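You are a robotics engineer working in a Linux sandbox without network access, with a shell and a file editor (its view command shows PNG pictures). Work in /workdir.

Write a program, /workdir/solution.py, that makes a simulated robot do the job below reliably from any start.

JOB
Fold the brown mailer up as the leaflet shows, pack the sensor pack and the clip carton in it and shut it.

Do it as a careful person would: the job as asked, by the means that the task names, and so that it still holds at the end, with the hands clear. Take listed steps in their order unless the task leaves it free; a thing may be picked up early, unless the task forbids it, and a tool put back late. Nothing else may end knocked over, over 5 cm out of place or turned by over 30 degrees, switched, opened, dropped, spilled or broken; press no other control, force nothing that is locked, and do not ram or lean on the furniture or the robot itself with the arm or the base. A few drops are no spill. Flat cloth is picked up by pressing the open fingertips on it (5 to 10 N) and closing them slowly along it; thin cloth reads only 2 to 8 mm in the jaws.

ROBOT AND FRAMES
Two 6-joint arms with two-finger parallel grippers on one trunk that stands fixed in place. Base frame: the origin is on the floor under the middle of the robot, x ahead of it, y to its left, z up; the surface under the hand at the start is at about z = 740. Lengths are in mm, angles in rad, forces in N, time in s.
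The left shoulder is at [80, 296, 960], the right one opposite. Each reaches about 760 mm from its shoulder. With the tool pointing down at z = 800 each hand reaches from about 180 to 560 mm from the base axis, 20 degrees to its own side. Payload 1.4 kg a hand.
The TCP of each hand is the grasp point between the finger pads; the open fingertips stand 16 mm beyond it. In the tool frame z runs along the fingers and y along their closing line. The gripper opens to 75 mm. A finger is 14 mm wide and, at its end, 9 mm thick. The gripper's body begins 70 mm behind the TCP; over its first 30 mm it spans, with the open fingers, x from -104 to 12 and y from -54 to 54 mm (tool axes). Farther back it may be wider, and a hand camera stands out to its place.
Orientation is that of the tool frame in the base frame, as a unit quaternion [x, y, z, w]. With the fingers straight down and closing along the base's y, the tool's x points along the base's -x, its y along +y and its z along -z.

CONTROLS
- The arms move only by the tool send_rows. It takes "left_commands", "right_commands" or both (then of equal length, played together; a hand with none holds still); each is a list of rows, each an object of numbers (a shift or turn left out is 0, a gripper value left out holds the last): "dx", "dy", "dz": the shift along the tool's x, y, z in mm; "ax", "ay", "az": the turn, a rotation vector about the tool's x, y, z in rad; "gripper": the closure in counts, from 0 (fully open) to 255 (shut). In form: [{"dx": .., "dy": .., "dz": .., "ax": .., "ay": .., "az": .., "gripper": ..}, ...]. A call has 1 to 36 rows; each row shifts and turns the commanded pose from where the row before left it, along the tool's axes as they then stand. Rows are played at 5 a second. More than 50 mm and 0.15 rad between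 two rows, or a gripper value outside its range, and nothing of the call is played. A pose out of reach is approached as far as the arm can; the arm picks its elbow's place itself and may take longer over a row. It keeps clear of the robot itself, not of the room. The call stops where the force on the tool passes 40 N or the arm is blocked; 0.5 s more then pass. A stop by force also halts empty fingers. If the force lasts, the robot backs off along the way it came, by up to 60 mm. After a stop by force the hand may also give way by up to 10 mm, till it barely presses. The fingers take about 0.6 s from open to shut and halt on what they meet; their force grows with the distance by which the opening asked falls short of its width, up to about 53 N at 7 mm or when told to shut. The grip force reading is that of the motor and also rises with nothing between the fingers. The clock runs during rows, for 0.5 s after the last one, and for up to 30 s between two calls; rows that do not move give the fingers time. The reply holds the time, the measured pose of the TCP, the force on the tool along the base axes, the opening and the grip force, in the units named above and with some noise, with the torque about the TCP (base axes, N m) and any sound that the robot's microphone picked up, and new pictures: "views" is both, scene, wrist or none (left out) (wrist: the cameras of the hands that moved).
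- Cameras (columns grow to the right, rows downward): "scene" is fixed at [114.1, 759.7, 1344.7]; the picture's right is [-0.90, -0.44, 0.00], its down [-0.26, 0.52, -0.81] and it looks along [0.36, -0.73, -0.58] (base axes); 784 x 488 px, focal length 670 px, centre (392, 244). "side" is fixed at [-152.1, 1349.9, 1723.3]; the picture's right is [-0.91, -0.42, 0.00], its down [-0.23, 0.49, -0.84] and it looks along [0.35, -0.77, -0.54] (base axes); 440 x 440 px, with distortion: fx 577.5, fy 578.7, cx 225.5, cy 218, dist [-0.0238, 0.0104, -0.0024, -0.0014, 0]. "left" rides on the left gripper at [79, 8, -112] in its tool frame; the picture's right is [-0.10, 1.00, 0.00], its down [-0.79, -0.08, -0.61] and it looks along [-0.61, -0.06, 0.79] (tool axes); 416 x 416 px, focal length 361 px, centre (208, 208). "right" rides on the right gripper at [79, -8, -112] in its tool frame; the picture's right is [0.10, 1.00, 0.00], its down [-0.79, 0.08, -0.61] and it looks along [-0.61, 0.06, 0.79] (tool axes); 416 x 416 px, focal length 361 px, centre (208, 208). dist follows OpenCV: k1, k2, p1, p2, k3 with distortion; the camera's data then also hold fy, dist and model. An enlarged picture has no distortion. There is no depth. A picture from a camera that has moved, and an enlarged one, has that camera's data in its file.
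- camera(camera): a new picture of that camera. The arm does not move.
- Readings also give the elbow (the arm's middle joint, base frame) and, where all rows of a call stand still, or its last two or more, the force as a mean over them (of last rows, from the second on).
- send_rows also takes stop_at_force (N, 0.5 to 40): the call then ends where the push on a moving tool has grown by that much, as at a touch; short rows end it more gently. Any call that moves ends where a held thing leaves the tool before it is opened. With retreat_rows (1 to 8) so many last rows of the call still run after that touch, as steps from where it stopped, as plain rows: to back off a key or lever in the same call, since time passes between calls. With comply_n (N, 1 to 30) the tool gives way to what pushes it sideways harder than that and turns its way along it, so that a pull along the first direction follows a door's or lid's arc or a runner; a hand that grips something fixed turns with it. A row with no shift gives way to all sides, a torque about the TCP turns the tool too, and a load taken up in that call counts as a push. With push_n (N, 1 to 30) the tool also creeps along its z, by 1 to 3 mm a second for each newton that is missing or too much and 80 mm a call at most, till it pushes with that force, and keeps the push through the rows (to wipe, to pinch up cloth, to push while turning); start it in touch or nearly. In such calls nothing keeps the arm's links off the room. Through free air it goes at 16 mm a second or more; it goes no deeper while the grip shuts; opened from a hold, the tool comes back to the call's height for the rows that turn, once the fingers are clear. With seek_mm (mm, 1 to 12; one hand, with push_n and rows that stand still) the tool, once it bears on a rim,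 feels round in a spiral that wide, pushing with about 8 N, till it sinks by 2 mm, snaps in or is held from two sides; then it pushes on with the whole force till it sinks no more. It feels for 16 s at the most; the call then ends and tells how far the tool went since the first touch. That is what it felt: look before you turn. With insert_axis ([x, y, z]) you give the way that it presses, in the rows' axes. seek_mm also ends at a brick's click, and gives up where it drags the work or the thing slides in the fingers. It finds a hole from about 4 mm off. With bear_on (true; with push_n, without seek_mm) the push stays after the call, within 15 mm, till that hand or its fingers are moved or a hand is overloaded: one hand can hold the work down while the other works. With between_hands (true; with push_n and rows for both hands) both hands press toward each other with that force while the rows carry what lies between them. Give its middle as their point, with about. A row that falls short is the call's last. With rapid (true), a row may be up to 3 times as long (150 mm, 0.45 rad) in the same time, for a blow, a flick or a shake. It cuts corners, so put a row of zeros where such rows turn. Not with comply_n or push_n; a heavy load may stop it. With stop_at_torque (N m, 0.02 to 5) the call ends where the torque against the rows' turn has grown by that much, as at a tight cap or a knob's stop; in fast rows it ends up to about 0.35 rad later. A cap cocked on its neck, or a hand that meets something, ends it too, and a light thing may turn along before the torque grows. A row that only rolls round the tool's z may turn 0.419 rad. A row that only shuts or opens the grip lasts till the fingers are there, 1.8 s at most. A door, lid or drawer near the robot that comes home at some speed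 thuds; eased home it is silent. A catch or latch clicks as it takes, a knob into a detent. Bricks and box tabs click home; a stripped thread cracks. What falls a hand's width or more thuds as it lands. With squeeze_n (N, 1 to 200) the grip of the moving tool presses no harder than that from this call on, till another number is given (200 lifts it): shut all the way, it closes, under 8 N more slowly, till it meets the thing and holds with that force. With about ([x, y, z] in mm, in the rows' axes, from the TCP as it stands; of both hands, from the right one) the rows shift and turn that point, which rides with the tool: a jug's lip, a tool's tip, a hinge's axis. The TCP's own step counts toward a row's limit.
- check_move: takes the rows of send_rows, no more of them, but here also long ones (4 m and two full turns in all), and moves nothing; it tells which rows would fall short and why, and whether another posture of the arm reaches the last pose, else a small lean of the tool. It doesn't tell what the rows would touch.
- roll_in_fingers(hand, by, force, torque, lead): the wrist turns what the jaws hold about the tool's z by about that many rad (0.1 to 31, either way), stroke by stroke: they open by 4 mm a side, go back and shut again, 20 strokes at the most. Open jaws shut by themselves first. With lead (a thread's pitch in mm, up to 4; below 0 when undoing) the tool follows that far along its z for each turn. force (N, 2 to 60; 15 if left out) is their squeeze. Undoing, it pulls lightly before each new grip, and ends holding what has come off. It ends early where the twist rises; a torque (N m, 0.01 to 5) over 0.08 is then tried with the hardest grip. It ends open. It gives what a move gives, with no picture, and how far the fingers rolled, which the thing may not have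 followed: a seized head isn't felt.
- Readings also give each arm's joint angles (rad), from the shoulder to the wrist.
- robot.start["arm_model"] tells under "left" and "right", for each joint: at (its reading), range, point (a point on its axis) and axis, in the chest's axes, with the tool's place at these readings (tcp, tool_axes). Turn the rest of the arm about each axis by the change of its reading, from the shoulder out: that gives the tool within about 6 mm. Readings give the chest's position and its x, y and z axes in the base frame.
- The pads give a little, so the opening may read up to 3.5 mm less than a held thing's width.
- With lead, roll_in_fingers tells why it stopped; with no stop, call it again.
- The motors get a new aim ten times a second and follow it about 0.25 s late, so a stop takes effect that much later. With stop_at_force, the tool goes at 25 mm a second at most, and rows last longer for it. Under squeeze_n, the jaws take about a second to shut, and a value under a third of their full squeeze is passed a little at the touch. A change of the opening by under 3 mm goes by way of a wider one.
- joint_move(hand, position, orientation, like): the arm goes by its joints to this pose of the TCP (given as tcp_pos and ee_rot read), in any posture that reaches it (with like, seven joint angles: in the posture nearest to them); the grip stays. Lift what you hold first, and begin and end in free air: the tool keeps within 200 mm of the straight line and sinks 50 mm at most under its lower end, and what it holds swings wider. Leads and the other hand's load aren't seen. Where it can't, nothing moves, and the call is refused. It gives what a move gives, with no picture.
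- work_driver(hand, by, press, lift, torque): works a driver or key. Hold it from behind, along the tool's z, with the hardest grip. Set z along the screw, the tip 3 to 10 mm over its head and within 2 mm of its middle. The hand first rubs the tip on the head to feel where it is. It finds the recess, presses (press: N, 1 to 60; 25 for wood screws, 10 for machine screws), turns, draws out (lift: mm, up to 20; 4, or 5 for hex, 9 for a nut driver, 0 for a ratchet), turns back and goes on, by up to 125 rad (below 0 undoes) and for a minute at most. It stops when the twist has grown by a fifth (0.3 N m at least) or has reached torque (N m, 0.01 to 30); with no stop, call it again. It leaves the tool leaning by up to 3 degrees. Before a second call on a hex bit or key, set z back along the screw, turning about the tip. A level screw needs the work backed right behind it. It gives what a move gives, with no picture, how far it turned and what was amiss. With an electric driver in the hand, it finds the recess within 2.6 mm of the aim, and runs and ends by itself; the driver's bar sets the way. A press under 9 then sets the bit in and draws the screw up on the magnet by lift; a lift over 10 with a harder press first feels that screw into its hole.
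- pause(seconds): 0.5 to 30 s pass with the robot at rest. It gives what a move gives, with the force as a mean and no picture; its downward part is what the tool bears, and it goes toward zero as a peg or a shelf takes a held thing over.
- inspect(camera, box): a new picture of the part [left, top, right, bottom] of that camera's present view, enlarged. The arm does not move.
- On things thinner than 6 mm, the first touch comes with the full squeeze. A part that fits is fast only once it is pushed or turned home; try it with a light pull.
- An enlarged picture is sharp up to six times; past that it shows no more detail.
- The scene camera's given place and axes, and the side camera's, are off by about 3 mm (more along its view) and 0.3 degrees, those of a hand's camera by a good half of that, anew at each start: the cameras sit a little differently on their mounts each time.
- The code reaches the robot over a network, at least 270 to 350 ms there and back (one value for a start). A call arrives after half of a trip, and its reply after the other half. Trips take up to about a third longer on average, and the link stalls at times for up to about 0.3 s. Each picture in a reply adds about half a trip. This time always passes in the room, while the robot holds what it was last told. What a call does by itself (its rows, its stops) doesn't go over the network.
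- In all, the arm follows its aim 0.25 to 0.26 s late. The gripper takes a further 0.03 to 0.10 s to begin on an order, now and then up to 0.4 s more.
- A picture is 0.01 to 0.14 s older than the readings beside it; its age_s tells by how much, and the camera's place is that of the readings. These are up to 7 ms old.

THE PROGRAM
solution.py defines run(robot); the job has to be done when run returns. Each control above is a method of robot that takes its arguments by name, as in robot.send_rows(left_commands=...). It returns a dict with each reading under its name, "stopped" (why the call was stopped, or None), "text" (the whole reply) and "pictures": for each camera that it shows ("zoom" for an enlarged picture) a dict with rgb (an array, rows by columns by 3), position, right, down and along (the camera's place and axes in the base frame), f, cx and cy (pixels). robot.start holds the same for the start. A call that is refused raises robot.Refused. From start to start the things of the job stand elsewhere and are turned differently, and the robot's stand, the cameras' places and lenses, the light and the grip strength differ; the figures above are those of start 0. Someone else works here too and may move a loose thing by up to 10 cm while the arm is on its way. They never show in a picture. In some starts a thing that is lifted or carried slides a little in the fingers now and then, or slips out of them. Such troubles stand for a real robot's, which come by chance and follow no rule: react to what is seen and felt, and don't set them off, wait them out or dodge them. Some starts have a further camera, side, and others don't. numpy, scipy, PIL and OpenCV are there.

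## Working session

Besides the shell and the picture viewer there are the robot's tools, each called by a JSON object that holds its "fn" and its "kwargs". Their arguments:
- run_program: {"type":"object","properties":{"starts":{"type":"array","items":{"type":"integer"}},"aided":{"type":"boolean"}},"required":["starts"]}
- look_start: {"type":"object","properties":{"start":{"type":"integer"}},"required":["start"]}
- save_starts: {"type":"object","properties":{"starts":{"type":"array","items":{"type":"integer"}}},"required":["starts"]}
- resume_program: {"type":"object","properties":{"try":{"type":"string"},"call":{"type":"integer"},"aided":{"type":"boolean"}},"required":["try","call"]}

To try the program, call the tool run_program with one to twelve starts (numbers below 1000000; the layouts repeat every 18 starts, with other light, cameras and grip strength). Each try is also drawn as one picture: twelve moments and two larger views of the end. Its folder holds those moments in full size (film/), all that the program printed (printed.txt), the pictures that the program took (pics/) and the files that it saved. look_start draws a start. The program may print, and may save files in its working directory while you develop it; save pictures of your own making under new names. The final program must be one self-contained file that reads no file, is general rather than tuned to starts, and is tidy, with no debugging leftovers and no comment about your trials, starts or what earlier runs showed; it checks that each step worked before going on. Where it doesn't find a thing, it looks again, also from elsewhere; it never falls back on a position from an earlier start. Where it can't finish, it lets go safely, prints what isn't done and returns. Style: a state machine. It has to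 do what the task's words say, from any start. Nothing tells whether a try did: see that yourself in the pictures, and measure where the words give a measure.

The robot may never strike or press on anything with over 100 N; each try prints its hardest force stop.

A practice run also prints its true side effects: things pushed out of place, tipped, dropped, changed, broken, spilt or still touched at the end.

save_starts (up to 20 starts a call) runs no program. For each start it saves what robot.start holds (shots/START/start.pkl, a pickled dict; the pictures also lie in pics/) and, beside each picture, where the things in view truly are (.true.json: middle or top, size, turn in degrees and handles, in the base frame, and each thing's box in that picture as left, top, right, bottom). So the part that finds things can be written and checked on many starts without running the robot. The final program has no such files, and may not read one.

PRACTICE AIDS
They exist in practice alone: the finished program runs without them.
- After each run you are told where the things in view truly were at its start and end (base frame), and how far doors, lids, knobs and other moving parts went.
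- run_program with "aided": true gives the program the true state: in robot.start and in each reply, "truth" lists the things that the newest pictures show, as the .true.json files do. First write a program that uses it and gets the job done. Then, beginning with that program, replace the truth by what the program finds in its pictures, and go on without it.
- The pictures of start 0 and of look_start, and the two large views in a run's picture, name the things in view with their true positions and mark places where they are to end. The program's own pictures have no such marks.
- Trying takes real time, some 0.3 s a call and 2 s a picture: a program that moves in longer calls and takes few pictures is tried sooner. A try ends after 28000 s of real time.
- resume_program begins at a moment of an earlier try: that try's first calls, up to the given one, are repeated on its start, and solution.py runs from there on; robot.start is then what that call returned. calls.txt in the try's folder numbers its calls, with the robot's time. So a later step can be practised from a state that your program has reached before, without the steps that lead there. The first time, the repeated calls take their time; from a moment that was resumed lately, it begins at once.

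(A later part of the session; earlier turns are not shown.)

View /tmp/mont_070.png

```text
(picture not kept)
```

```bash
cd /workdir; sed -n 520,1000p solution.py
```

```text
        R, t = self.frames([name])[name]
        return t + R @ [x, y, z]

    def normal(self, name):
        """The normal of a panel's inner face."""
        return self.frames([name])[name][0][:, 2]

    def points(self):
        return np.vstack([t + SURFACES[name] @ R.T for name, (R, t) in self.frames().items()])

    def edges(self, name):
        return panel_edges(name, tuple(child for child, (parent, *_) in PANELS.items() if parent == name and abs(self.angle[child]) < 20))

    def raised(self):
        pts = self.points()
        return pts[pts[:, 2] > TABLE_Z + 4]


def item_points(name, place):
    """Points over the top of an item."""
    length, width, height = ITEM_SIZE[name]
    return np.array([place.at(length * u, width * v, height) for u in np.linspace(-0.5, 0.5, 7) for v in (-0.5, 0, 0.5)])


# ---------------------------------------------------------------- seeing

NUDGE_SIGMA = np.r_[[1.0] * 3, [np.radians(0.2)] * 3]
ARM_SIGMA = np.r_[np.radians([0.6, 1.2, 0.8, 3, 2, 3]), 15, 6, 4, np.radians([0.5, 1.0, 0.01])]
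MOUNT_SIGMA = np.r_[[2.0] * 3, [np.radians(0.2)] * 3]
ANGLE_RANGES = {'ear': (-44, 136), 'front': (-4, 116), 'back': (-4, 106), 'lid': (-70, 108), 'tuck': (-20, 116),
                'wing': (-20, 116), 'outer': (-4, 96), 'inner': (-6, 190)}
HALF_EDGE, EDGE_COST, VETO, PRIOR_PULL = 0.02, 0.3, 1.0, 2.5
ITEM_MATCH, BLUR, STEEP = 0.48, 1.5, 0.05
STAND_SIGMA = np.r_[[4.0] * 3, [np.radians(0.35)] * 3]


def sample(image, uv):
    """The image's values at these places; not a number outside it."""
    if not uv.size:
        return np.zeros(uv.shape[:-1] + image.shape[2:])
    grid = (uv - 0.5).astype(np.float32).reshape((-1,) + uv.shape[-2:])
    return cv2.remap(image, grid[..., 0], grid[..., 1], cv2.INTER_LINEAR, borderValue=[np.nan] * 4).reshape(uv.shape[:-1] + image.shape[2:])


def tones(rgb):
    """Lightness and blueness, on scales that exposure and colour cast only shift."""
    red, green, blue = np.moveaxis(np.log(rgb + 10), -1, 0)
    return np.stack([(red + green + blue) / 3, blue - red], -1).astype(np.float32)


def screws(P, g, points, axes):
    """How fast each of P moves along its g when it turns about each of these axes."""
    return np.einsum('nk,njk->nj', g, np.cross(axes, P[:, None] - points))


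def robust_fit(A, miss, value, sigma, scale):
    """The change of some values that best explains the misses, keeping the values within about sigma of zero."""
    x = np.zeros(len(value))
    for softness in (4, 2, 1, 1):
        w = 1 / (1 + ((A @ x - miss) / (scale * softness)) ** 2) / (1.5 * scale) ** 2
        x = np.linalg.solve((A.T * w) @ A + np.diag(sigma ** -2), (A.T * w) @ miss - value / sigma ** 2)
    return x


class View:
    """A picture, and where its camera stood."""

    def __init__(self, name, picture, hands):
        self.name, self.rgb = name, np.asarray(picture['rgb'])
        self.f, self.centre = np.array([picture['f'], picture.get('fy', picture['f'])]), np.array([picture['cx'], picture['cy']])
        if picture.get('dist') is not None:
            K = np.array([[self.f[0], 0, self.centre[0]], [0, self.f[1], self.centre[1]], [0, 0, 1]])
            self.rgb = cv2.undistort(self.rgb, K, np.array(picture['dist'], float))
        self.prepare()
        axes = Rotation.from_matrix(np.array([picture[k] for k in ('right', 'down', 'along')], float).T).as_matrix()
        self.given = self.pose = np.array(picture['position'], float), axes
        self.nudge = np.zeros(6)
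        if name in SIDE:
            p, R = hands.reading(name)
            self.q, self.given = hands.joints(name), (R.T @ (self.given[0] - p), R.T @ axes)
            self.opening = hands.gap(name)

    def prepare(self):
        red, green, blue = cv2.split(cv2.GaussianBlur(self.rgb.astype(np.float32), (0, 0), 0.7))
        self.warmth, self.light = (red - blue) / (red + blue + 30), (red + green + blue) / 3
        dark = cv2.morphologyEx(((self.light < 60) & (self.warmth < 0.1)).astype(np.uint8), cv2.MORPH_OPEN, np.ones((5, 5)))
        self.clear = 1 - cv2.dilate(dark, np.ones((9, 9))).astype(np.float32)
        self.card = np.clip((self.warmth - 0.06) / 0.1, -1, 1) * self.clear

    @cached_property
    def contrast(self):
        """The squares and the product of the picture's slopes across and down, of brightness and of warmth together."""
        channels = np.log(self.light + 10), 2 * self.warmth
        slopes = [(cv2.Sobel(c, -1, 1, 0, scale=1 / 8), cv2.Sobel(c, -1, 0, 1, scale=1 / 8)) for c in channels]
        return cv2.GaussianBlur(sum(cv2.merge([x * x, x * y, y * y]) for x, y in slopes), (0, 0), 1.1)

    @cached_property
    def tones(self):
        return tones(cv2.GaussianBlur(self.rgb.astype(np.float32), (0, 0), 1.0))

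    def edge_strength(self, uv, n):
        """How strong an edge with normal n passes these places; not a number where the view is blocked."""
        xx, xy, yy = np.moveaxis(sample(self.contrast, uv), -1, 0)
        across = np.maximum(xx * n[..., 0] ** 2 + 2 * xy * n[..., 0] * n[..., 1] + yy * n[..., 1] ** 2, 0)
        return np.where(sample(self.clear, uv) > 0.5, np.sqrt(across) - np.sqrt(np.maximum(xx + yy - across, 0)), np.nan)

    def normals(self, P, T):
        """The places of edge points in the picture, the edge's normals there, and its length there for each mm."""
        uv = self.project(P)
        n = (self.project(P + T) - uv)[..., ::-1] * [1, -1]
        length = np.linalg.norm(n, axis=-1)
        return uv, n / (length[..., None] + 1e-9), length

    def unhidden(self, P, frames):
        """Which of these points none of these panels hides."""
        seen = np.ones(P.shape[:-1], bool)
        for number, name in enumerate(PANELS):
            if name in frames:
                R, t = frames[name]
                p, c = (P - t) @ R - UP, (self.pose[0] - t) @ R - UP
                behind = seen & (p[..., 2] * np.sign(c[2]) < -1)
                hit = p[behind] + (c - p[behind]) * (p[behind][:, 2:] / (p[behind][:, 2:] - c[2]))
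                seen[behind] = panel_at(hit[:, 0], hit[:, 1]) != number
        return seen

    def place(self, offsets, mounts):
        (c, R), by = self.given, mounts[self.name] + self.nudge
        c, R = c + R @ by[:3], R @ rot(by[3:])
        if self.name in SIDE:
            p, T = true_fk(self.name, self.q, offsets[self.name])
            c, R = p + T @ c, T @ R
        self.pose = c, R

    def hide(self, centres, radii):
        """Leaves out what these balls cover."""
        for uv, depth, radius in zip(self.project(centres), (centres - self.pose[0]) @ self.pose[1][:, 2], radii):
            if depth > 100:
                cv2.circle(self.clear, tuple(map(int, uv)), int((radius + 10) * self.f[0] / depth), 0, -1)
        self.card *= self.clear

    def project(self, P):
        d = (P - self.pose[0]) @ self.pose[1]
        return self.centre + self.f * d[..., :2] / np.maximum(d[..., 2:], 1.0)

    def slope(self, P, n):
        """How far the picture of P moves along n, for each mm that P moves."""
        d = (P - self.pose[0]) @ self.pose[1]
        g = n * self.f / d[:, 2:]
        return np.c_[g, -(g * d[:, :2]).sum(1) / d[:, 2]] @ self.pose[1].T

    def outline(self, box):
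        """Points of the card's outline, their places in the picture, and the outline's normals there."""
        frames, mask = box.frames(), np.zeros(self.warmth.shape, np.uint8)
        for name, (R, t) in frames.items():
            corners = self.project(t + np.insert(PANELS[name][3], 2, 1, 1) @ R.T)
            cv2.fillPoly(mask, [np.round(16 * (corners - 0.5)).astype(np.int32)], 1, shift=4)
        P = np.vstack([t + RIMS[name][0] @ R.T for name, (R, t) in frames.items()])
        T = np.vstack([np.cross(UP, RIMS[name][1]) @ R.T for name, (R, t) in frames.items()])
        (uv, n, _), mask = self.normals(P, T), mask.astype(np.float32)
        n *= np.sign(sample(mask, uv - 3 * n) - sample(mask, uv + 3 * n))[:, None]
        free = (sample(mask, uv - 3 * n) > 0) & (sample(mask, uv + 3 * n) == 0) & (sample(mask, uv + 7 * n) == 0)
        free &= (P - self.pose[0]) @ self.pose[1][:, 2] > 40
        return P[free], uv[free], n[free]

    def card_edges(self, uv, normal, reach):
        """Along each normal, the nearest step from card to something cooler: its distance, and whether there is one."""
        t = np.arange(-reach - 3, reach + 3.01, 0.5)
        profile = sample(self.warmth, uv[:, None] + t[None, :, None] * normal[:, None])
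        t, step = t[6:-6], profile[:, 4:-8] - profile[:, 8:-4]
        step = np.where((profile[:, :-12] > 0.12) & (profile[:, 12:] < -0.02) & np.isfinite(step), step, 0) * (1 - 0.3 * (t / reach) ** 2)
        peak = step.max(1, keepdims=True)
        weight = np.where(np.abs(t - t[step.argmax(1), None]) <= 1.5, np.maximum(step - peak / 2, 0), 0)
        return (weight * t).sum(1) / (weight.sum(1) + 1e-9), peak[:, 0] > 0.08


def outline_match(views, box):
    """From 0 to 1: how much of the outline that should be in sight parts card from something else."""
    steps = []
    for view in views:
        _, uv, n = view.outline(box)
        within, beyond = sample(view.card, uv - 3 * n), sample(view.card, uv + 3 * n)
        steps.append(((within - beyond) / 2)[np.abs(within * beyond) > 0])
    return np.concatenate(steps).sum() / (sum(map(len, steps)) + 100)


def search_table(views, box, cell=6.0):
    """Places all over the table where the mailer's sections at some heights best fit the card that the views show there."""
    X, Y = np.meshgrid(np.arange(60, 800, cell), np.arange(-600, 600, cell), indexing='ij')
    points, layers, found = box.local(np.vstack([t + surface(PANELS[name][3], 4) @ R.T for name, (R, t) in box.frames().items()])), [], []
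    for z in range(20 if min(box.angle['outerR'], box.angle['outerL']) > 60 else 0, 200, 20):
        section = points[np.abs(points[:, 2] - z) < (10 if z else 4)]
        if len(section):
            card = np.array([sample(v.card, v.project(np.stack([X, Y, 0 * X + TABLE_Z + z], -1))) for v in views])
            votes = (0.3 if z else 1) * (card > 0.6).sum(0) - 2 * (card < -0.9).sum(0)
            layers.append((z, section, np.clip(votes, -2, 1).astype(np.float32)))
    for yaw in range(0, 360, 4):
        score = 0
        for z, section, seen in layers:
            shape = np.zeros((111, 111), np.float32)
            shape[tuple(np.round(section @ rot_z(np.radians(yaw)).T / cell + 55).astype(int).T[:2])] = 1
            kernel = 2 * shape if z else 2 * shape - cv2.dilate(shape, np.ones((13, 13)))
            score = score + cv2.filter2D(seen, -1, kernel, borderType=cv2.BORDER_CONSTANT)
        i = np.unravel_index(score.argmax(), score.shape)
        found.append((score[i], X[i], Y[i], yaw))
    places = []
    for _, x, y, yaw in sorted(found, reverse=True):
        if not any(box.moved((x, y), yaw).near(place, 60, 30) for place in places):
            places.append(box.moved((x, y), yaw))
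    return places[:3]


def slide_to_outline(views, box, step, count):
    """The mailer at the best of the places near by, `count` steps (mm) to each side and as many turns."""
    grid = np.arange(-count, count + 1)
    moves = np.array(list(product(step * grid, step * grid, step / 170 * grid)))
    score = -0.02 * np.linalg.norm(moves * [1, 1, 100], axis=1)
    for view in views:
        P, uv, n = (part[::3] for part in view.outline(box))
        slopes = np.stack([view.slope(P, np.tile(axis, (len(P), 1))) for axis in np.eye(2)], -1)
        flow = np.stack([slopes[:, 0], slopes[:, 1], np.einsum('nk,nkj->nj', np.cross(UP, P - box.centre), slopes)])
        places, card = (uv + np.tensordot(moves, flow, 1)).astype(np.float32), cv2.GaussianBlur(view.card, (0, 0), step / 4)
        n = ((1 + step / 2) * n).astype(np.float32)
        score += np.nansum(sample(card, places - n) - sample(card, places + n), 1)
    x, y, turn = moves[score.argmax()]
    return box.moved(box.centre + [x, y, 0], box.yaw + np.degrees(turn))


def swing_to_edges(views, box, name, expected):
    """The mailer with one panel at the angle where the pictures best show it."""
    low, high = next(span for kind, span in ANGLE_RANGES.items() if kind in name)
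    angles, frames = np.arange(low, high, 2.0), box.frames()
    parts = [name] + [flap for flap in FLAPS if PANELS[flap][0] == name and abs(box.angle[flap]) < 30]
    others = {panel: frame for panel, frame in frames.items() if panel not in branch(name)}
    shapes = [box.bent(name, a).frames(parts) for a in angles]

    def placed(flat, shifted=True):
        return np.array([np.vstack([shifted * shape[part][1] + flat(part) @ shape[part][0].T for part in parts]) for shape in shapes])

    P, T = placed(lambda part: box.edges(part)[0]), placed(lambda part: box.edges(part)[1], False)
    S = placed(lambda part: SURFACES[part][::3])
    score = -PRIOR_PULL * np.sqrt(np.abs(angles - expected) + 4) - 5 * np.maximum(TABLE_Z - 4 - S[..., 2].min(1), 0)
    for view in views:
        uv, n, length = view.normals(P, T)
        strength = np.maximum(view.edge_strength(uv, n), 0)
        score += np.nansum((strength / (strength + HALF_EDGE) - EDGE_COST) * np.minimum(length, 1) * view.unhidden(P, others), 1)
        score += VETO * np.nansum(np.minimum(sample(view.card, view.project(S)), 0) * view.unhidden(S, others), 1)
    return box.bent(name, angles[score.argmax()])


def snap_to_edges(views, box, panels, reaches):
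    """Moves the mailer, these panels and, by a hair, the cameras, till the edges lie on those in the pictures."""
    start, count = box, 3 + len(panels)
    shifts = np.zeros((len(views), 2))
    for reach in reaches:
        frames, rows, misses, t = box.frames(), [], [], np.arange(-reach, reach + 0.01, 0.5)
        P, T = (np.vstack([(1 - k) * frames[name][1] + box.edges(name)[k] @ frames[name][0].T for name in PANELS]) for k in (0, 1))
        owner = np.concatenate([[name] * len(box.edges(name)[0]) for name in PANELS])
        moving = np.array([np.full(len(P), True)] + [np.isin(owner, branch(name)) for name in panels]).T
        hinges = np.array([box.centre] + [box.on(name, *PANELS[name][1]) for name in panels])
        axes = np.array([UP] + [frames[name][0] @ PANELS[name][2] for name in panels])
        for i, view in enumerate(views):
            uv, n, length = view.normals(P, T)
            profile = view.edge_strength((uv + shifts[i])[:, None] + t[:, None] * n[:, None], n[:, None])
            peak = profile.max(1, keepdims=True)
            weight = np.maximum(profile - 0.6 * peak, 0)
            within = np.maximum(weight[:, 0], weight[:, -1]) < 0.3 * peak[:, 0]
            hit = view.unhidden(P, frames) & (peak[:, 0] > HALF_EDGE) & (length > 0.25) & within
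            g = view.slope(P[hit], n[hit])
            A = np.zeros((len(g), count + shifts.size))
            A[:, :count] = np.c_[g[:, :2], np.radians(screws(P[hit], g, hinges, axes)) * moving[hit]]
            A[:, count + 2 * i:count + 2 * i + 2] = n[hit]
            rows.append(A)
            misses.append(weight[hit] @ t / weight[hit].sum(1))
        value = np.r_[0, 0, 0, [box.bend(name) - start.bend(name) for name in panels], shifts.ravel()]
        x = robust_fit(np.vstack(rows), np.concatenate(misses), value, np.r_[5, 5, 3, [2.0] * len(panels), [0.3] * shifts.size], reach / 4)
        box, shifts = box.moved(box.centre + np.r_[x[:2], 0], box.yaw + x[2]), shifts + x[count:].reshape(-1, 2)
        for name, change in zip(panels, x[3:]):
            box = box.bent(name, box.bend(name) + change)
    return box


def relief(image, cell):
    """The slopes of a picture's tones along its two axes, the steep ones flattened."""
    smooth = cv2.GaussianBlur(image, (0, 0), max(0.9, BLUR / cell))
    return [np.nan_to_num(np.tanh(slope / (cell * STEEP))) for slope in np.gradient(smooth, axis=(0, 1))]


@lru_cache
def item_pattern(name, cell):
    """The relief of an item's face, a pixel to the cell (mm)."""
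    _, ground, patches = ITEM_FACE[name]
    reach = [round((max(abs(p[k]) + p[k + 2] / 2 for p in patches) + 3) / cell) for k in (0, 1)]
    x, y = np.meshgrid(*(cell * np.arange(-n, n + 1) for n in reach), indexing='ij')
    face = np.tile(np.array(ground, float), x.shape + (1,))
    for px, py, length, width, colour in patches:
        cover = np.clip((length / 2 - np.abs(x - px)) / 2.5 + 0.5, 0, 1) * np.clip((width / 2 - np.abs(y - py)) / 2.5 + 0.5, 0, 1)
        face += cover[..., None] * (colour - face)
    return relief(tones(face), cell)


def match_item(view, name, around, reach, cell, turns):
    """How well (up to 1) an item's face is seen within reach (mm) of a place and at these turns from it, and where it is seen best."""
    patterns, found = item_pattern(name, cell), []
    size, n = patterns[0].shape[:2], round(reach / cell)
    ticks = [cell * np.arange(-n - k // 2, n + k // 2 + 1) for k in size]
    grid = np.stack(np.meshgrid(*ticks, [ITEM_FACE[name][0]], indexing='ij'), -1)[:, :, 0]
    for turn in turns:
        frame, score = Placed(around.centre, around.yaw + turn, around.centre[2]), 1
        for seen, pattern in zip(relief(sample(view.tones, view.project(frame.centre + grid @ frame.axes().T)), cell), patterns):
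            power = cv2.boxFilter((seen ** 2).sum(-1), -1, size[::-1], anchor=(0, 0), normalize=False)[:2 * n + 1, :2 * n + 1]
            score = score * np.maximum(2 * cv2.matchTemplate(seen, pattern, cv2.TM_CCORR) / (power + (pattern ** 2).sum()), 0)
        i, j = np.unravel_index(score.argmax(), score.shape)
        found.append((score[i, j] ** 0.5, Placed(frame.at(cell * (i - n), cell * (j - n)), frame.yaw, around.centre[2])))
    return max(found, key=lambda pair: pair[0])


class Eyes:
    """Takes pictures and finds the mailer and the items in them."""

    def __init__(self, robot, hands):
        self.robot, self.hands = robot, hands
        self.mounts = {name: np.zeros(6) for name in ('left', 'right', 'scene', 'side')}
        self.fixed = [name for name in ('scene', 'side') if name in robot.start['pictures']]

    def fixed_views(self):
        return [self.placed(name, self.robot.camera(camera=name)['pictures'][name]) for name in self.fixed]

    def hand_views(self, hand):
        return [self.placed(hand, self.hands.picture(hand)[hand])]

    def placed(self, name, picture):
        view = View(name, picture, self.hands)
        view.place(self.hands.offset, self.mounts)
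        for hand in set(SIDE) - {name}:
            view.hide(*arm_balls(hand, *self.hands.pose(hand), self.hands.gap(hand)))
        return view

    def calibrate(self, views, box, reaches):
        """Moves the blank, the arms' offsets and the cameras till the outline fits the views; tells how much of it does."""
        offsets = dict(self.hands.offset)
        for reach in reaches:
            blocks = {'box': (np.zeros(3), np.array([100, 100, 1.0]))}
            blocks.update({i: (v.nudge, NUDGE_SIGMA * (1 if v.name in SIDE else 0.2)) for i, v in enumerate(views)})
            blocks.update({h + ' arm': (offsets[h], ARM_SIGMA) for h in SIDE})
            blocks.update({name: (m, MOUNT_SIGMA if name in SIDE else STAND_SIGMA) for name, m in self.mounts.items()})
            ends = np.cumsum([len(value) for value, _ in blocks.values()])
            span = {key: slice(end - len(blocks[key][0]), end) for key, end in zip(blocks, ends)}
            rows, misses, tried = [], [], 0
            for i, view in enumerate(views):
                P, uv, n = view.outline(box)
                if not len(P):
                    continue
                miss, hit = view.card_edges(uv, n, reach)
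                tried += len(P)
                P, g = P[hit], view.slope(P[hit], n[hit])
                A = np.zeros((len(P), ends[-1]))
                A[:, span['box']] = np.c_[g[:, :2], screws(P, g, box.centre[None], UP[None])]
                A[:, span[i]] = A[:, span[view.name]] = -np.c_[g @ view.pose[1], screws(P, g, view.pose[0][None], view.pose[1].T)]
                if view.name in SIDE:
                    pts, axes, _ = chain(view.name, view.q + offsets[view.name][:6])
                    pts += offsets[view.name][6:9]
                    A[:, span[view.name + ' arm']] = -np.c_[screws(P, g, pts[:6], axes), g, screws(P, g, pts[:1], np.eye(3))]
                rows.append(A)
                misses.append(miss[hit])
            if sum(map(len, misses)) < 30:
                return 0.0
            A, miss = np.vstack(rows), np.concatenate(misses)
            value, sigma = (np.concatenate(part) for part in zip(*blocks.values()))
            x = robust_fit(A, miss, value, sigma, max(0.6, reach / 6))
            box.centre, box.yaw = box.centre + np.r_[x[:2], 0], wrap(box.yaw + np.degrees(x[2]))
            offsets = {h: offsets[h] + x[span[h + ' arm']] for h in SIDE}
            self.mounts = {name: m + x[span[name]] for name, m in self.mounts.items()}
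            for i, view in enumerate(views):
                view.nudge = view.nudge + x[span[i]]
                view.place(offsets, self.mounts)
        for hand in SIDE:
            self.hands.recalibrate(hand, offsets[hand])
        return (np.abs(A @ x - miss) < 1).sum() / tried

    def fit_mailer(self, views, box, panels, before):
        """The mailer as the views show it, given where it should be, which panels may have moved, and how it was seen before."""
        panels = [name for name in PANELS if name in panels and not name.startswith('top')]

        def settle(guess, swung):
            found = slide_to_outline(views, slide_to_outline(views, guess, 7, 5), 2.5, 3)
            for _ in range(2):
                for name in swung:
                    found = swing_to_edges(views, found, name, guess.bend(name))
                found = snap_to_edges(views, slide_to_outline(views, found, 2, 2), panels, (5, 4, 3))
            return found

        fits = [(settle(box, panels), 0), (settle(box, ()), 0.03)]
        for shape in (before, box):
            if max(outline_match(views, found) for found, _ in fits) < 0.65:
                guesses = [shape] + search_table(views, shape)
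                fits += [(settle(guess, panels), 0.04 + abs(wrap(guess.yaw - shape.yaw)) / 1500) for guess in guesses]
        (found, _), _ = best(fits, lambda fit: outline_match(views, fit[0]) - fit[1])
        return found, outline_match(views, found)

    def spot_item(self, name, views, others):
        """The place where the views show an item, on the table or on one of these others; None if they do not show it."""
        found = []
        for view in views:
            position, along = view.pose[0], view.pose[1][:, 2]
            distance = (TABLE_Z - position[2]) / min(along[2], -0.5)
            _, place = match_item(view, name, Placed(position + distance * along, 0), min(0.7 * distance, 450), 3.0, range(0, 360, 10))
            if any(np.linalg.norm(other.centre - place.centre) < 50 for other in others):
                place.centre += 18 * (position - place.centre) / (position - place.centre)[2]
            found.append(match_item(view, name, place, 10, 1.0, np.arange(-9, 9.1, 1.5)))
        score, place = max(found, key=lambda pair: pair[0])
        return place if score > ITEM_MATCH else None


# ---------------------------------------------------------------- shaping the moves

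CREASE_STIFFNESS = 0.0135


def support(R, direction):
    """The point of the shut fingertips that leads when they move in this direction."""
    x, y, _ = np.tanh(8 * (direction @ R))
    return np.array([7 * x, 9 * y, 16.0])


def sole(R):
    return support(R, -UP)


def tool_gap(way, opening, cloud):
    """The least distance from the gripper, apart from its very tips, to these points."""
    x, y, z = ((cloud - way.tcp()) @ way.R).T
    s, y = 16 - z, np.abs(y)
    between = opening / 2 - y if opening else -y - 99
    fingers = 16 - s, s - 81, x - 7, -(x + 7 + s) / 1.41, y - opening / 2 - np.interp(s, (25, 81), (9, 29)), between
    body = 81 - s, s - 118, x - 12, -x - 104, y - max(45, opening / 2 + 17)
    wrist = 103 - s, s - 230, np.hypot(x + 44, y) - 32
    camera = 112 - s, s - 160, -x, x - 103, y - 28
    return min(np.max(part, 0).min() for part in (fingers, body, wrist, camera))


def looking_at(target, R, distance):
    """The pose in which the hand's camera looks past the fingertips at `target` from this far."""
    return Way(np.asarray(target) - distance * R @ unit([-0.5, 0.0, 0.86]), R, at=(79.0, 0.0, -112.0))


def leaning(box, sideways, forward, roll=0):
    """The tool pointing down, its wrist leaning toward the mailer's right and toward its front (degrees)."""
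    return rot(box.way(0, np.radians(sideways))) @ tool(box.yaw + 90, forward, roll)


def on_face(box, name, x, y, R, force):
    """The fingertips pressing on a panel's outer face."""
    return Way(box.on(name, x, y, 0), R, force * box.normal(name), support(R, box.normal(name)))


def wall_grasp(box, x, roll, skew, raised=0.0, lean=0.0):
    """The pinch on the upright front wall, with the base raised about the back crease and the wall leaning back."""
    crease = box.at(x, 53.5 - 107 * np.cos(np.radians(raised)), 1 + 107 * np.sin(np.radians(raised)))
    turn = rot(np.radians(-lean) * box.way(1, 0))
    return Way(crease + 30 * turn @ UP, turn @ tool(box.yaw + roll, skew))


def wing_grasp(box, side):
    """The pinch on a wing, with the fingers pointing toward its crease and a little down along it."""
    s, (R, _) = SIGN[side], box.frames(['wing' + side])['wing' + side]
    y, z = s * R[:, 2], R @ unit([-s, -0.53, 0])
    return Way(box.on('wing' + side, s * 110, 183), np.c_[np.cross(y, z), y, z], at=(0, 0, 3))


def linkage_push(point, creases, moments, axis):
    """The force at a point that gives these moments (N mm) at two parallel creases."""
    levers = np.cross(axis, point - np.array(creases))
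    return levers.T @ np.linalg.solve(levers @ levers.T + 40 * np.eye(2), moments)


class Flap:
    """A panel turning on its crease, seen in the section that lies `along` mm from the middle of the crease."""

    def __init__(self, box, name, along=0.0):
        parent, hinge, axis, outline = PANELS[name]
        (R, t), out = box.frames()[parent], np.cross(UP, axis)
```

{"fn": "run_program", "kwargs": {"starts": [120,121,122,123,124,125,5041,23456,70007,314159,600013,987655]}}

```text
start 120: the program ran to its end; ended at 2173 s after 786 calls; force stops 1, the hardest at 40 N; side effects: none; picture: runs/071_start120/film.png
truly, at the start (base frame, mm): brown mailer middle [343.0, 117.0, 741.0], turned -140.0 degrees; sensor pack middle [293.0, 345.0, 748.0], turned 77.0 degrees; brown mailer inside top [346.0, 114.0, 742.0], turned -140.0 degrees; clip carton middle [546.0, -271.0, 748.0], turned -59.0 degrees; brown mailer front wall middle [291.0, 180.0, 741.0], turned to 0.0 degrees (shut 90.0, open 0.0); brown mailer left front ear middle [374.0, 247.0, 741.0], turned to -0.0 degrees (shut 90.0, open 0.0); brown mailer left outer wall middle [432.0, 190.0, 741.0], turned to -0.0 degrees (shut 90.0, open 0.0); brown mailer left wall top middle [456.0, 210.0, 741.0], turned to 0.0 degrees (shut 90.0, open 0.0); brown mailer right front ear middle [209.0, 111.0, 741.0], turned to -0.0 degrees (shut 90.0, open 0.0); brown mailer left inner wall middle [480.0, 230.0, 741.0], turned to 0.0 degrees (shut 90.0, open 0.0); brown mailer right outer wall middle [255.0, 43.0, 741.0], turned to -0.0 degrees (shut 90.0, open 0.0); brown mailer left back ear middle [477.0, 123.0, 741.0], turned to 0.0 degrees (shut 90.0, open 0.0); brown mailer back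 wall middle [396.0, 53.0, 741.0], turned to -0.0 degrees (shut 90.0, open 0.0); brown mailer right wall top middle [231.0, 24.0, 741.0], turned to -0.0 degrees (shut 90.0, open 0.0); brown mailer right inner wall middle [207.0, 4.0, 741.0], turned to 0.0 degrees (shut 90.0, open 0.0); brown mailer right back ear middle [312.0, -14.0, 741.0], turned to 0.0 degrees (shut 90.0, open 0.0)
truly, at the end (base frame, mm): brown mailer middle [387.0, -5.0, 741.0], turned -91.0 degrees; brown mailer right wall top middle [387.0, -89.0, 799.0], turned to 88.5 degrees (shut 90.0, open 0.0); brown mailer left wall top middle [388.0, 79.0, 799.0], turned to 87.8 degrees (shut 90.0, open 0.0); brown mailer right outer wall middle [387.0, -91.0, 770.0], turned to 89.5 degrees (shut 90.0, open 0.0); brown mailer right inner wall middle [387.0, -86.0, 771.0], turned to 90.8 degrees (shut 90.0, open 0.0); brown mailer left outer wall middle [388.0, 81.0, 770.0], turned to 89.5 degrees (shut 90.0, open 0.0); brown mailer left lid wing middle [388.0, 73.0, 775.0], turned to 89.0 degrees (shut 90.0, open 0.0); brown mailer left inner wall middle [388.0, 76.0, 771.0], turned to 91.4 degrees (shut 90.0, open 0.0); brown mailer lid middle [387.0, -5.0, 797.0], turned to 91.1 degrees (shut 90.0, open 0.0); brown mailer front wall middle [332.0, -5.0, 770.0], turned to 86.8 degrees (shut 90.0, open 0.0); brown mailer tuck flap middle [336.0, -5.0, 769.0], turned to 88.5 degrees (shut 90.0, open 0.0); brown mailer back wall middle [440.0, -6.0, 770.0], turned to 91.2 degrees (shut 90.0, open 0.0)
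truly, parts that move: brown mailer front wall turns from 90 (shut) to 0 (open) degrees: 0 at the start, -36.9 to 146.5 on the way, 86.8 at the end; brown mailer left front ear turns from 90 (shut) to 0 (open) degrees: -0 at the start, -11.3 to 163.6 on the way, 89.5 at the end; brown mailer left outer wall turns from 90 (shut) to 0 (open) degrees: -0 at the start, -2.3 to 90.5 on the way, 89.5 at the end; brown mailer left wall top turns from 90 (shut) to 0 (open) degrees: 0 at the start, 0 to 102.4 on the way, 87.8 at the end; brown mailer right front ear turns from 90 (shut) to 0 (open) degrees: -0 at the start, -11.3 to 166.7 on the way, 89.5 at the end; brown mailer left inner wall turns from 90 (shut) to 0 (open) degrees: 0 at the start, 0 to 108.8 on the way, 91.4 at the end; brown mailer right outer wall turns from 90 (shut) to 0 (open) degrees: -0 at the start, -3.2 to 90.8 on the way, 89.5 at the end; brown mailer left back ear turns from 90 (shut) to 0 (open) degrees: 0 at the start, -37.3 to 157 on the way, 89.5 at the end

start 121: the program ran to its end; ended at 2073 s after 760 calls; force stops 0; side effects: none; picture: runs/071_start121/film.png
truly, at the start (base frame, mm): brown mailer middle [481.0, -60.0, 741.0], turned 11.0 degrees; sensor pack middle [446.0, 373.0, 748.0], turned -16.0 degrees; brown mailer inside top [481.0, -56.0, 742.0], turned 11.0 degrees; clip carton middle [400.0, -306.0, 748.0], turned -127.0 degrees; brown mailer left lid wing middle [352.0, 83.0, 741.0], turned to 0.0 degrees (shut 90.0, open 0.0); brown mailer left back ear middle [361.0, -1.0, 741.0], turned to 0.0 degrees (shut 90.0, open 0.0); brown mailer lid middle [449.0, 101.0, 741.0], turned to -0.0 degrees (shut 90.0, open 0.0); brown mailer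 tuck flap middle [434.0, 178.0, 741.0], turned to -0.0 degrees (shut 90.0, open 0.0); brown mailer back wall middle [465.0, 21.0, 741.0], turned to -0.0 degrees (shut 90.0, open 0.0); brown mailer left wall top middle [338.0, -88.0, 741.0], turned to -0.0 degrees (shut 90.0, open 0.0); brown mailer left outer wall middle [369.0, -82.0, 741.0], turned to -0.0 degrees (shut 90.0, open 0.0); brown mailer left inner wall middle [308.0, -94.0, 741.0], turned to -0.0 degrees (shut 90.0, open 0.0); brown mailer right lid wing middle [546.0, 122.0, 741.0], turned to 0.0 degrees (shut 90.0, open 0.0); brown mailer right back ear middle [570.0, 41.0, 741.0], turned to 0.0 degrees (shut 90.0, open 0.0); brown mailer left front ear middle [393.0, -160.0, 741.0], turned to -0.0 degrees (shut 90.0, open 0.0); brown mailer front wall middle [498.0, -140.0, 741.0], turned to 0.0 degrees (shut 90.0, open 0.0)
truly, at the end (base frame, mm): brown mailer right wall top middle [382.0, -96.0, 799.0], turned to 90.0 degrees (shut 90.0, open 0.0); brown mailer right outer wall middle [382.0, -99.0, 770.0], turned to 89.5 degrees (shut 90.0, open 0.0); brown mailer right inner wall middle [382.0, -93.0, 771.0], turned to 89.3 degrees (shut 90.0, open 0.0); brown mailer left wall top middle [385.0, 71.0, 799.0], turned to 89.4 degrees (shut 90.0, open 0.0); brown mailer left outer wall middle [385.0, 73.0, 770.0], turned to 89.5 degrees (shut 90.0, open 0.0); brown mailer left inner wall middle [385.0, 68.0, 771.0], turned to 89.9 degrees (shut 90.0, open 0.0); brown mailer lid middle [385.0, -13.0, 797.0], turned to 92.1 degrees (shut 90.0, open 0.0); brown mailer front wall middle [330.0, -12.0, 770.0], turned to 90.4 degrees (shut 90.0, open 0.0); brown mailer tuck flap middle [332.0, -12.0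, 769.0], turned to 87.4 degrees (shut 90.0, open 0.0); brown mailer back wall middle [437.0, -14.0, 770.0], turned to 90.1 degrees (shut 90.0, open 0.0)
truly, parts that move: brown mailer left lid wing turns from 90 (shut) to 0 (open) degrees: 0 at the start, -1.9 to 118.3 on the way, 89 at the end; brown mailer left back ear turns from 90 (shut) to 0 (open) degrees: 0 at the start, -36.2 to 157.2 on the way, 89.4 at the end; brown mailer lid turns from 90 (shut) to 0 (open) degrees: -0 at the start, -80.8 to 97.9 on the way, 92.1 at the end; brown mailer tuck flap turns from 90 (shut) to 0 (open) degrees: -0 at the start, -1.9 to 112.7 on the way, 87.4 at the end; brown mailer back wall turns from 90 (shut) to 0 (open) degrees: -0 at the start, -0 to 152 on the way, 90.1 at the end; brown mailer left wall top turns from 90 (shut) to 0 (open) degrees: -0 at the start, -0.1 to 102.8 on the way, 89.4 at the end; brown mailer left outer wall turns from 90 (shut) to 0 (open) degrees: -0 at the start, -3 to 90.5 on the way, 89.5 at the end; brown mailer left inner wall turns from 90 (shut) to 0 (open) degrees: -0 at the start, -0 to 106.5 on the way, 89.9 at the end

start 122: the program ran to its end; ended at 2109 s after 765 calls; force stops 1, the hardest at 40 N; side effects: none; picture: runs/071_start122/film.png
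truly, at the start (base frame, mm): brown mailer middle [503.0, 77.0, 741.0], turned -158.0 degrees; sensor pack middle [426.0, 360.0, 748.0], turned -101.0 degrees; brown mailer inside top [504.0, 73.0, 742.0], turned -158.0 degrees; clip carton middle [430.0, -294.0, 748.0], turned 168.0 degrees; brown mailer right front ear middle [374.0, 112.0, 741.0], turned to -0.0 degrees (shut 90.0, open 0.0); brown mailer right inner wall middle [339.0, 10.0, 741.0], turned to 0.0 degrees (shut 90.0, open 0.0); brown mailer right wall top middle [367.0, 22.0, 741.0], turned to 0.0 degrees (shut 90.0, open 0.0); brown mailer right outer wall middle [396.0, 34.0, 741.0], turned to -0.0 degrees (shut 90.0, open 0.0); brown mailer right back ear middle [434.0, -38.0, 741.0], turned to 0.0 degrees (shut 90.0, open 0.0); brown mailer front wall middle [472.0, 153.0, 741.0], turned to 0.0 degrees (shut 90.0, open 0.0); brown mailer right lid wing middle [473.0, -114.0, 741.0], turned to 0.0 degrees (shut 90.0, open 0.0); brown mailer back wall middle [534.0, 0.0, 741.0], turned to -0.0 degrees (shut 90.0, open 0.0); brown mailer left front ear middle [572.0, 191.0, 741.0], turned to -0.0 degrees (shut 90.0, open 0.0); brown mailer lid middle [564.0, -76.0, 741.0], turned to -0.0 degrees (shut 90.0, open 0.0); brown mailer left outer wall middle [610.0, 119.0, 741.0], turned to -0.0 degrees (shut 90.0, open 0.0); brown mailer tuck flap middle [593.0, -148.0, 741.0], turned to -0.0 degrees (shut 90.0, open 0.0)
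truly, at the end (base frame, mm): brown mailer middle [394.0, 0.0, 741.0], turned -91.0 degrees; brown mailer right wall top middle [392.0, -84.0, 799.0], turned to 88.1 degrees (shut 90.0, open 0.0); brown mailer left wall top middle [395.0, 83.0, 799.0], turned to 89.4 degrees (shut 90.0, open 0.0); brown mailer right outer wall middle [392.0, -86.0, 770.0], turned to 89.5 degrees (shut 90.0, open 0.0); brown mailer right inner wall middle [392.0, -81.0, 771.0], turned to 91.2 degrees (shut 90.0, open 0.0); brown mailer left outer wall middle [395.0, 86.0, 770.0], turned to 89.5 degrees (shut 90.0, open 0.0); brown mailer left lid wing middle [395.0, 77.0, 775.0], turned to 89.0 degrees (shut 90.0, open 0.0); brown mailer left inner wall middle [395.0, 80.0, 771.0], turned to 89.9 degrees (shut 90.0, open 0.0); brown mailer lid middle [394.0, 0.0, 797.0], turned to 91.5 degrees (shut 90.0, open 0.0); brown mailer front wall middle [340.0, 1.0, 770.0], turned to 89.9 degrees (shut 90.0, open 0.0); brown mailer tuck flap middle [342.0, 0.0, 769.0], turned to 88.0 degrees (shut 90.0, open 0.0); brown mailer back wall middle [447.0, -1.0, 770.0], turned to 90.6 degrees (shut 90.0, open 0.0)
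truly, parts that move: brown mailer right front ear turns from 90 (shut) to 0 (open) degrees: -0 at the start, -12.2 to 169.7 on the way, 89.5 at the end; brown mailer right inner wall turns from 90 (shut) to 0 (open) degrees: 0 at the start, -0.1 to 107 on the way, 91.2 at the end; brown mailer right wall top turns from 90 (shut) to 0 (open) degrees: 0 at the start, -0.1 to 102.4 on the way, 88.1 at the end; brown mailer right outer wall turns from 90 (shut) to 0 (open) degrees: -0 at the start, -3.4 to 90.8 on the way, 89.5 at the end; brown mailer right back ear turns from 90 (shut) to 0 (open) degrees: 0 at the start, -37 to 156.5 on the way, 89.4 at the end; brown mailer front wall turns from 90 (shut) to 0 (open) degrees: 0 at the start, -39 to 147 on the way, 89.9 at the end; brown mailer right lid wing turns from 90 (shut) to 0 (open) degrees: 0 at the start, -1.5 to 121.4 on the way, 89 at the end; brown mailer back wall turns from 90 (shut) to 0 (open) degrees: -0 at the start, -0 to 152.2 on the way, 90.6 at the end
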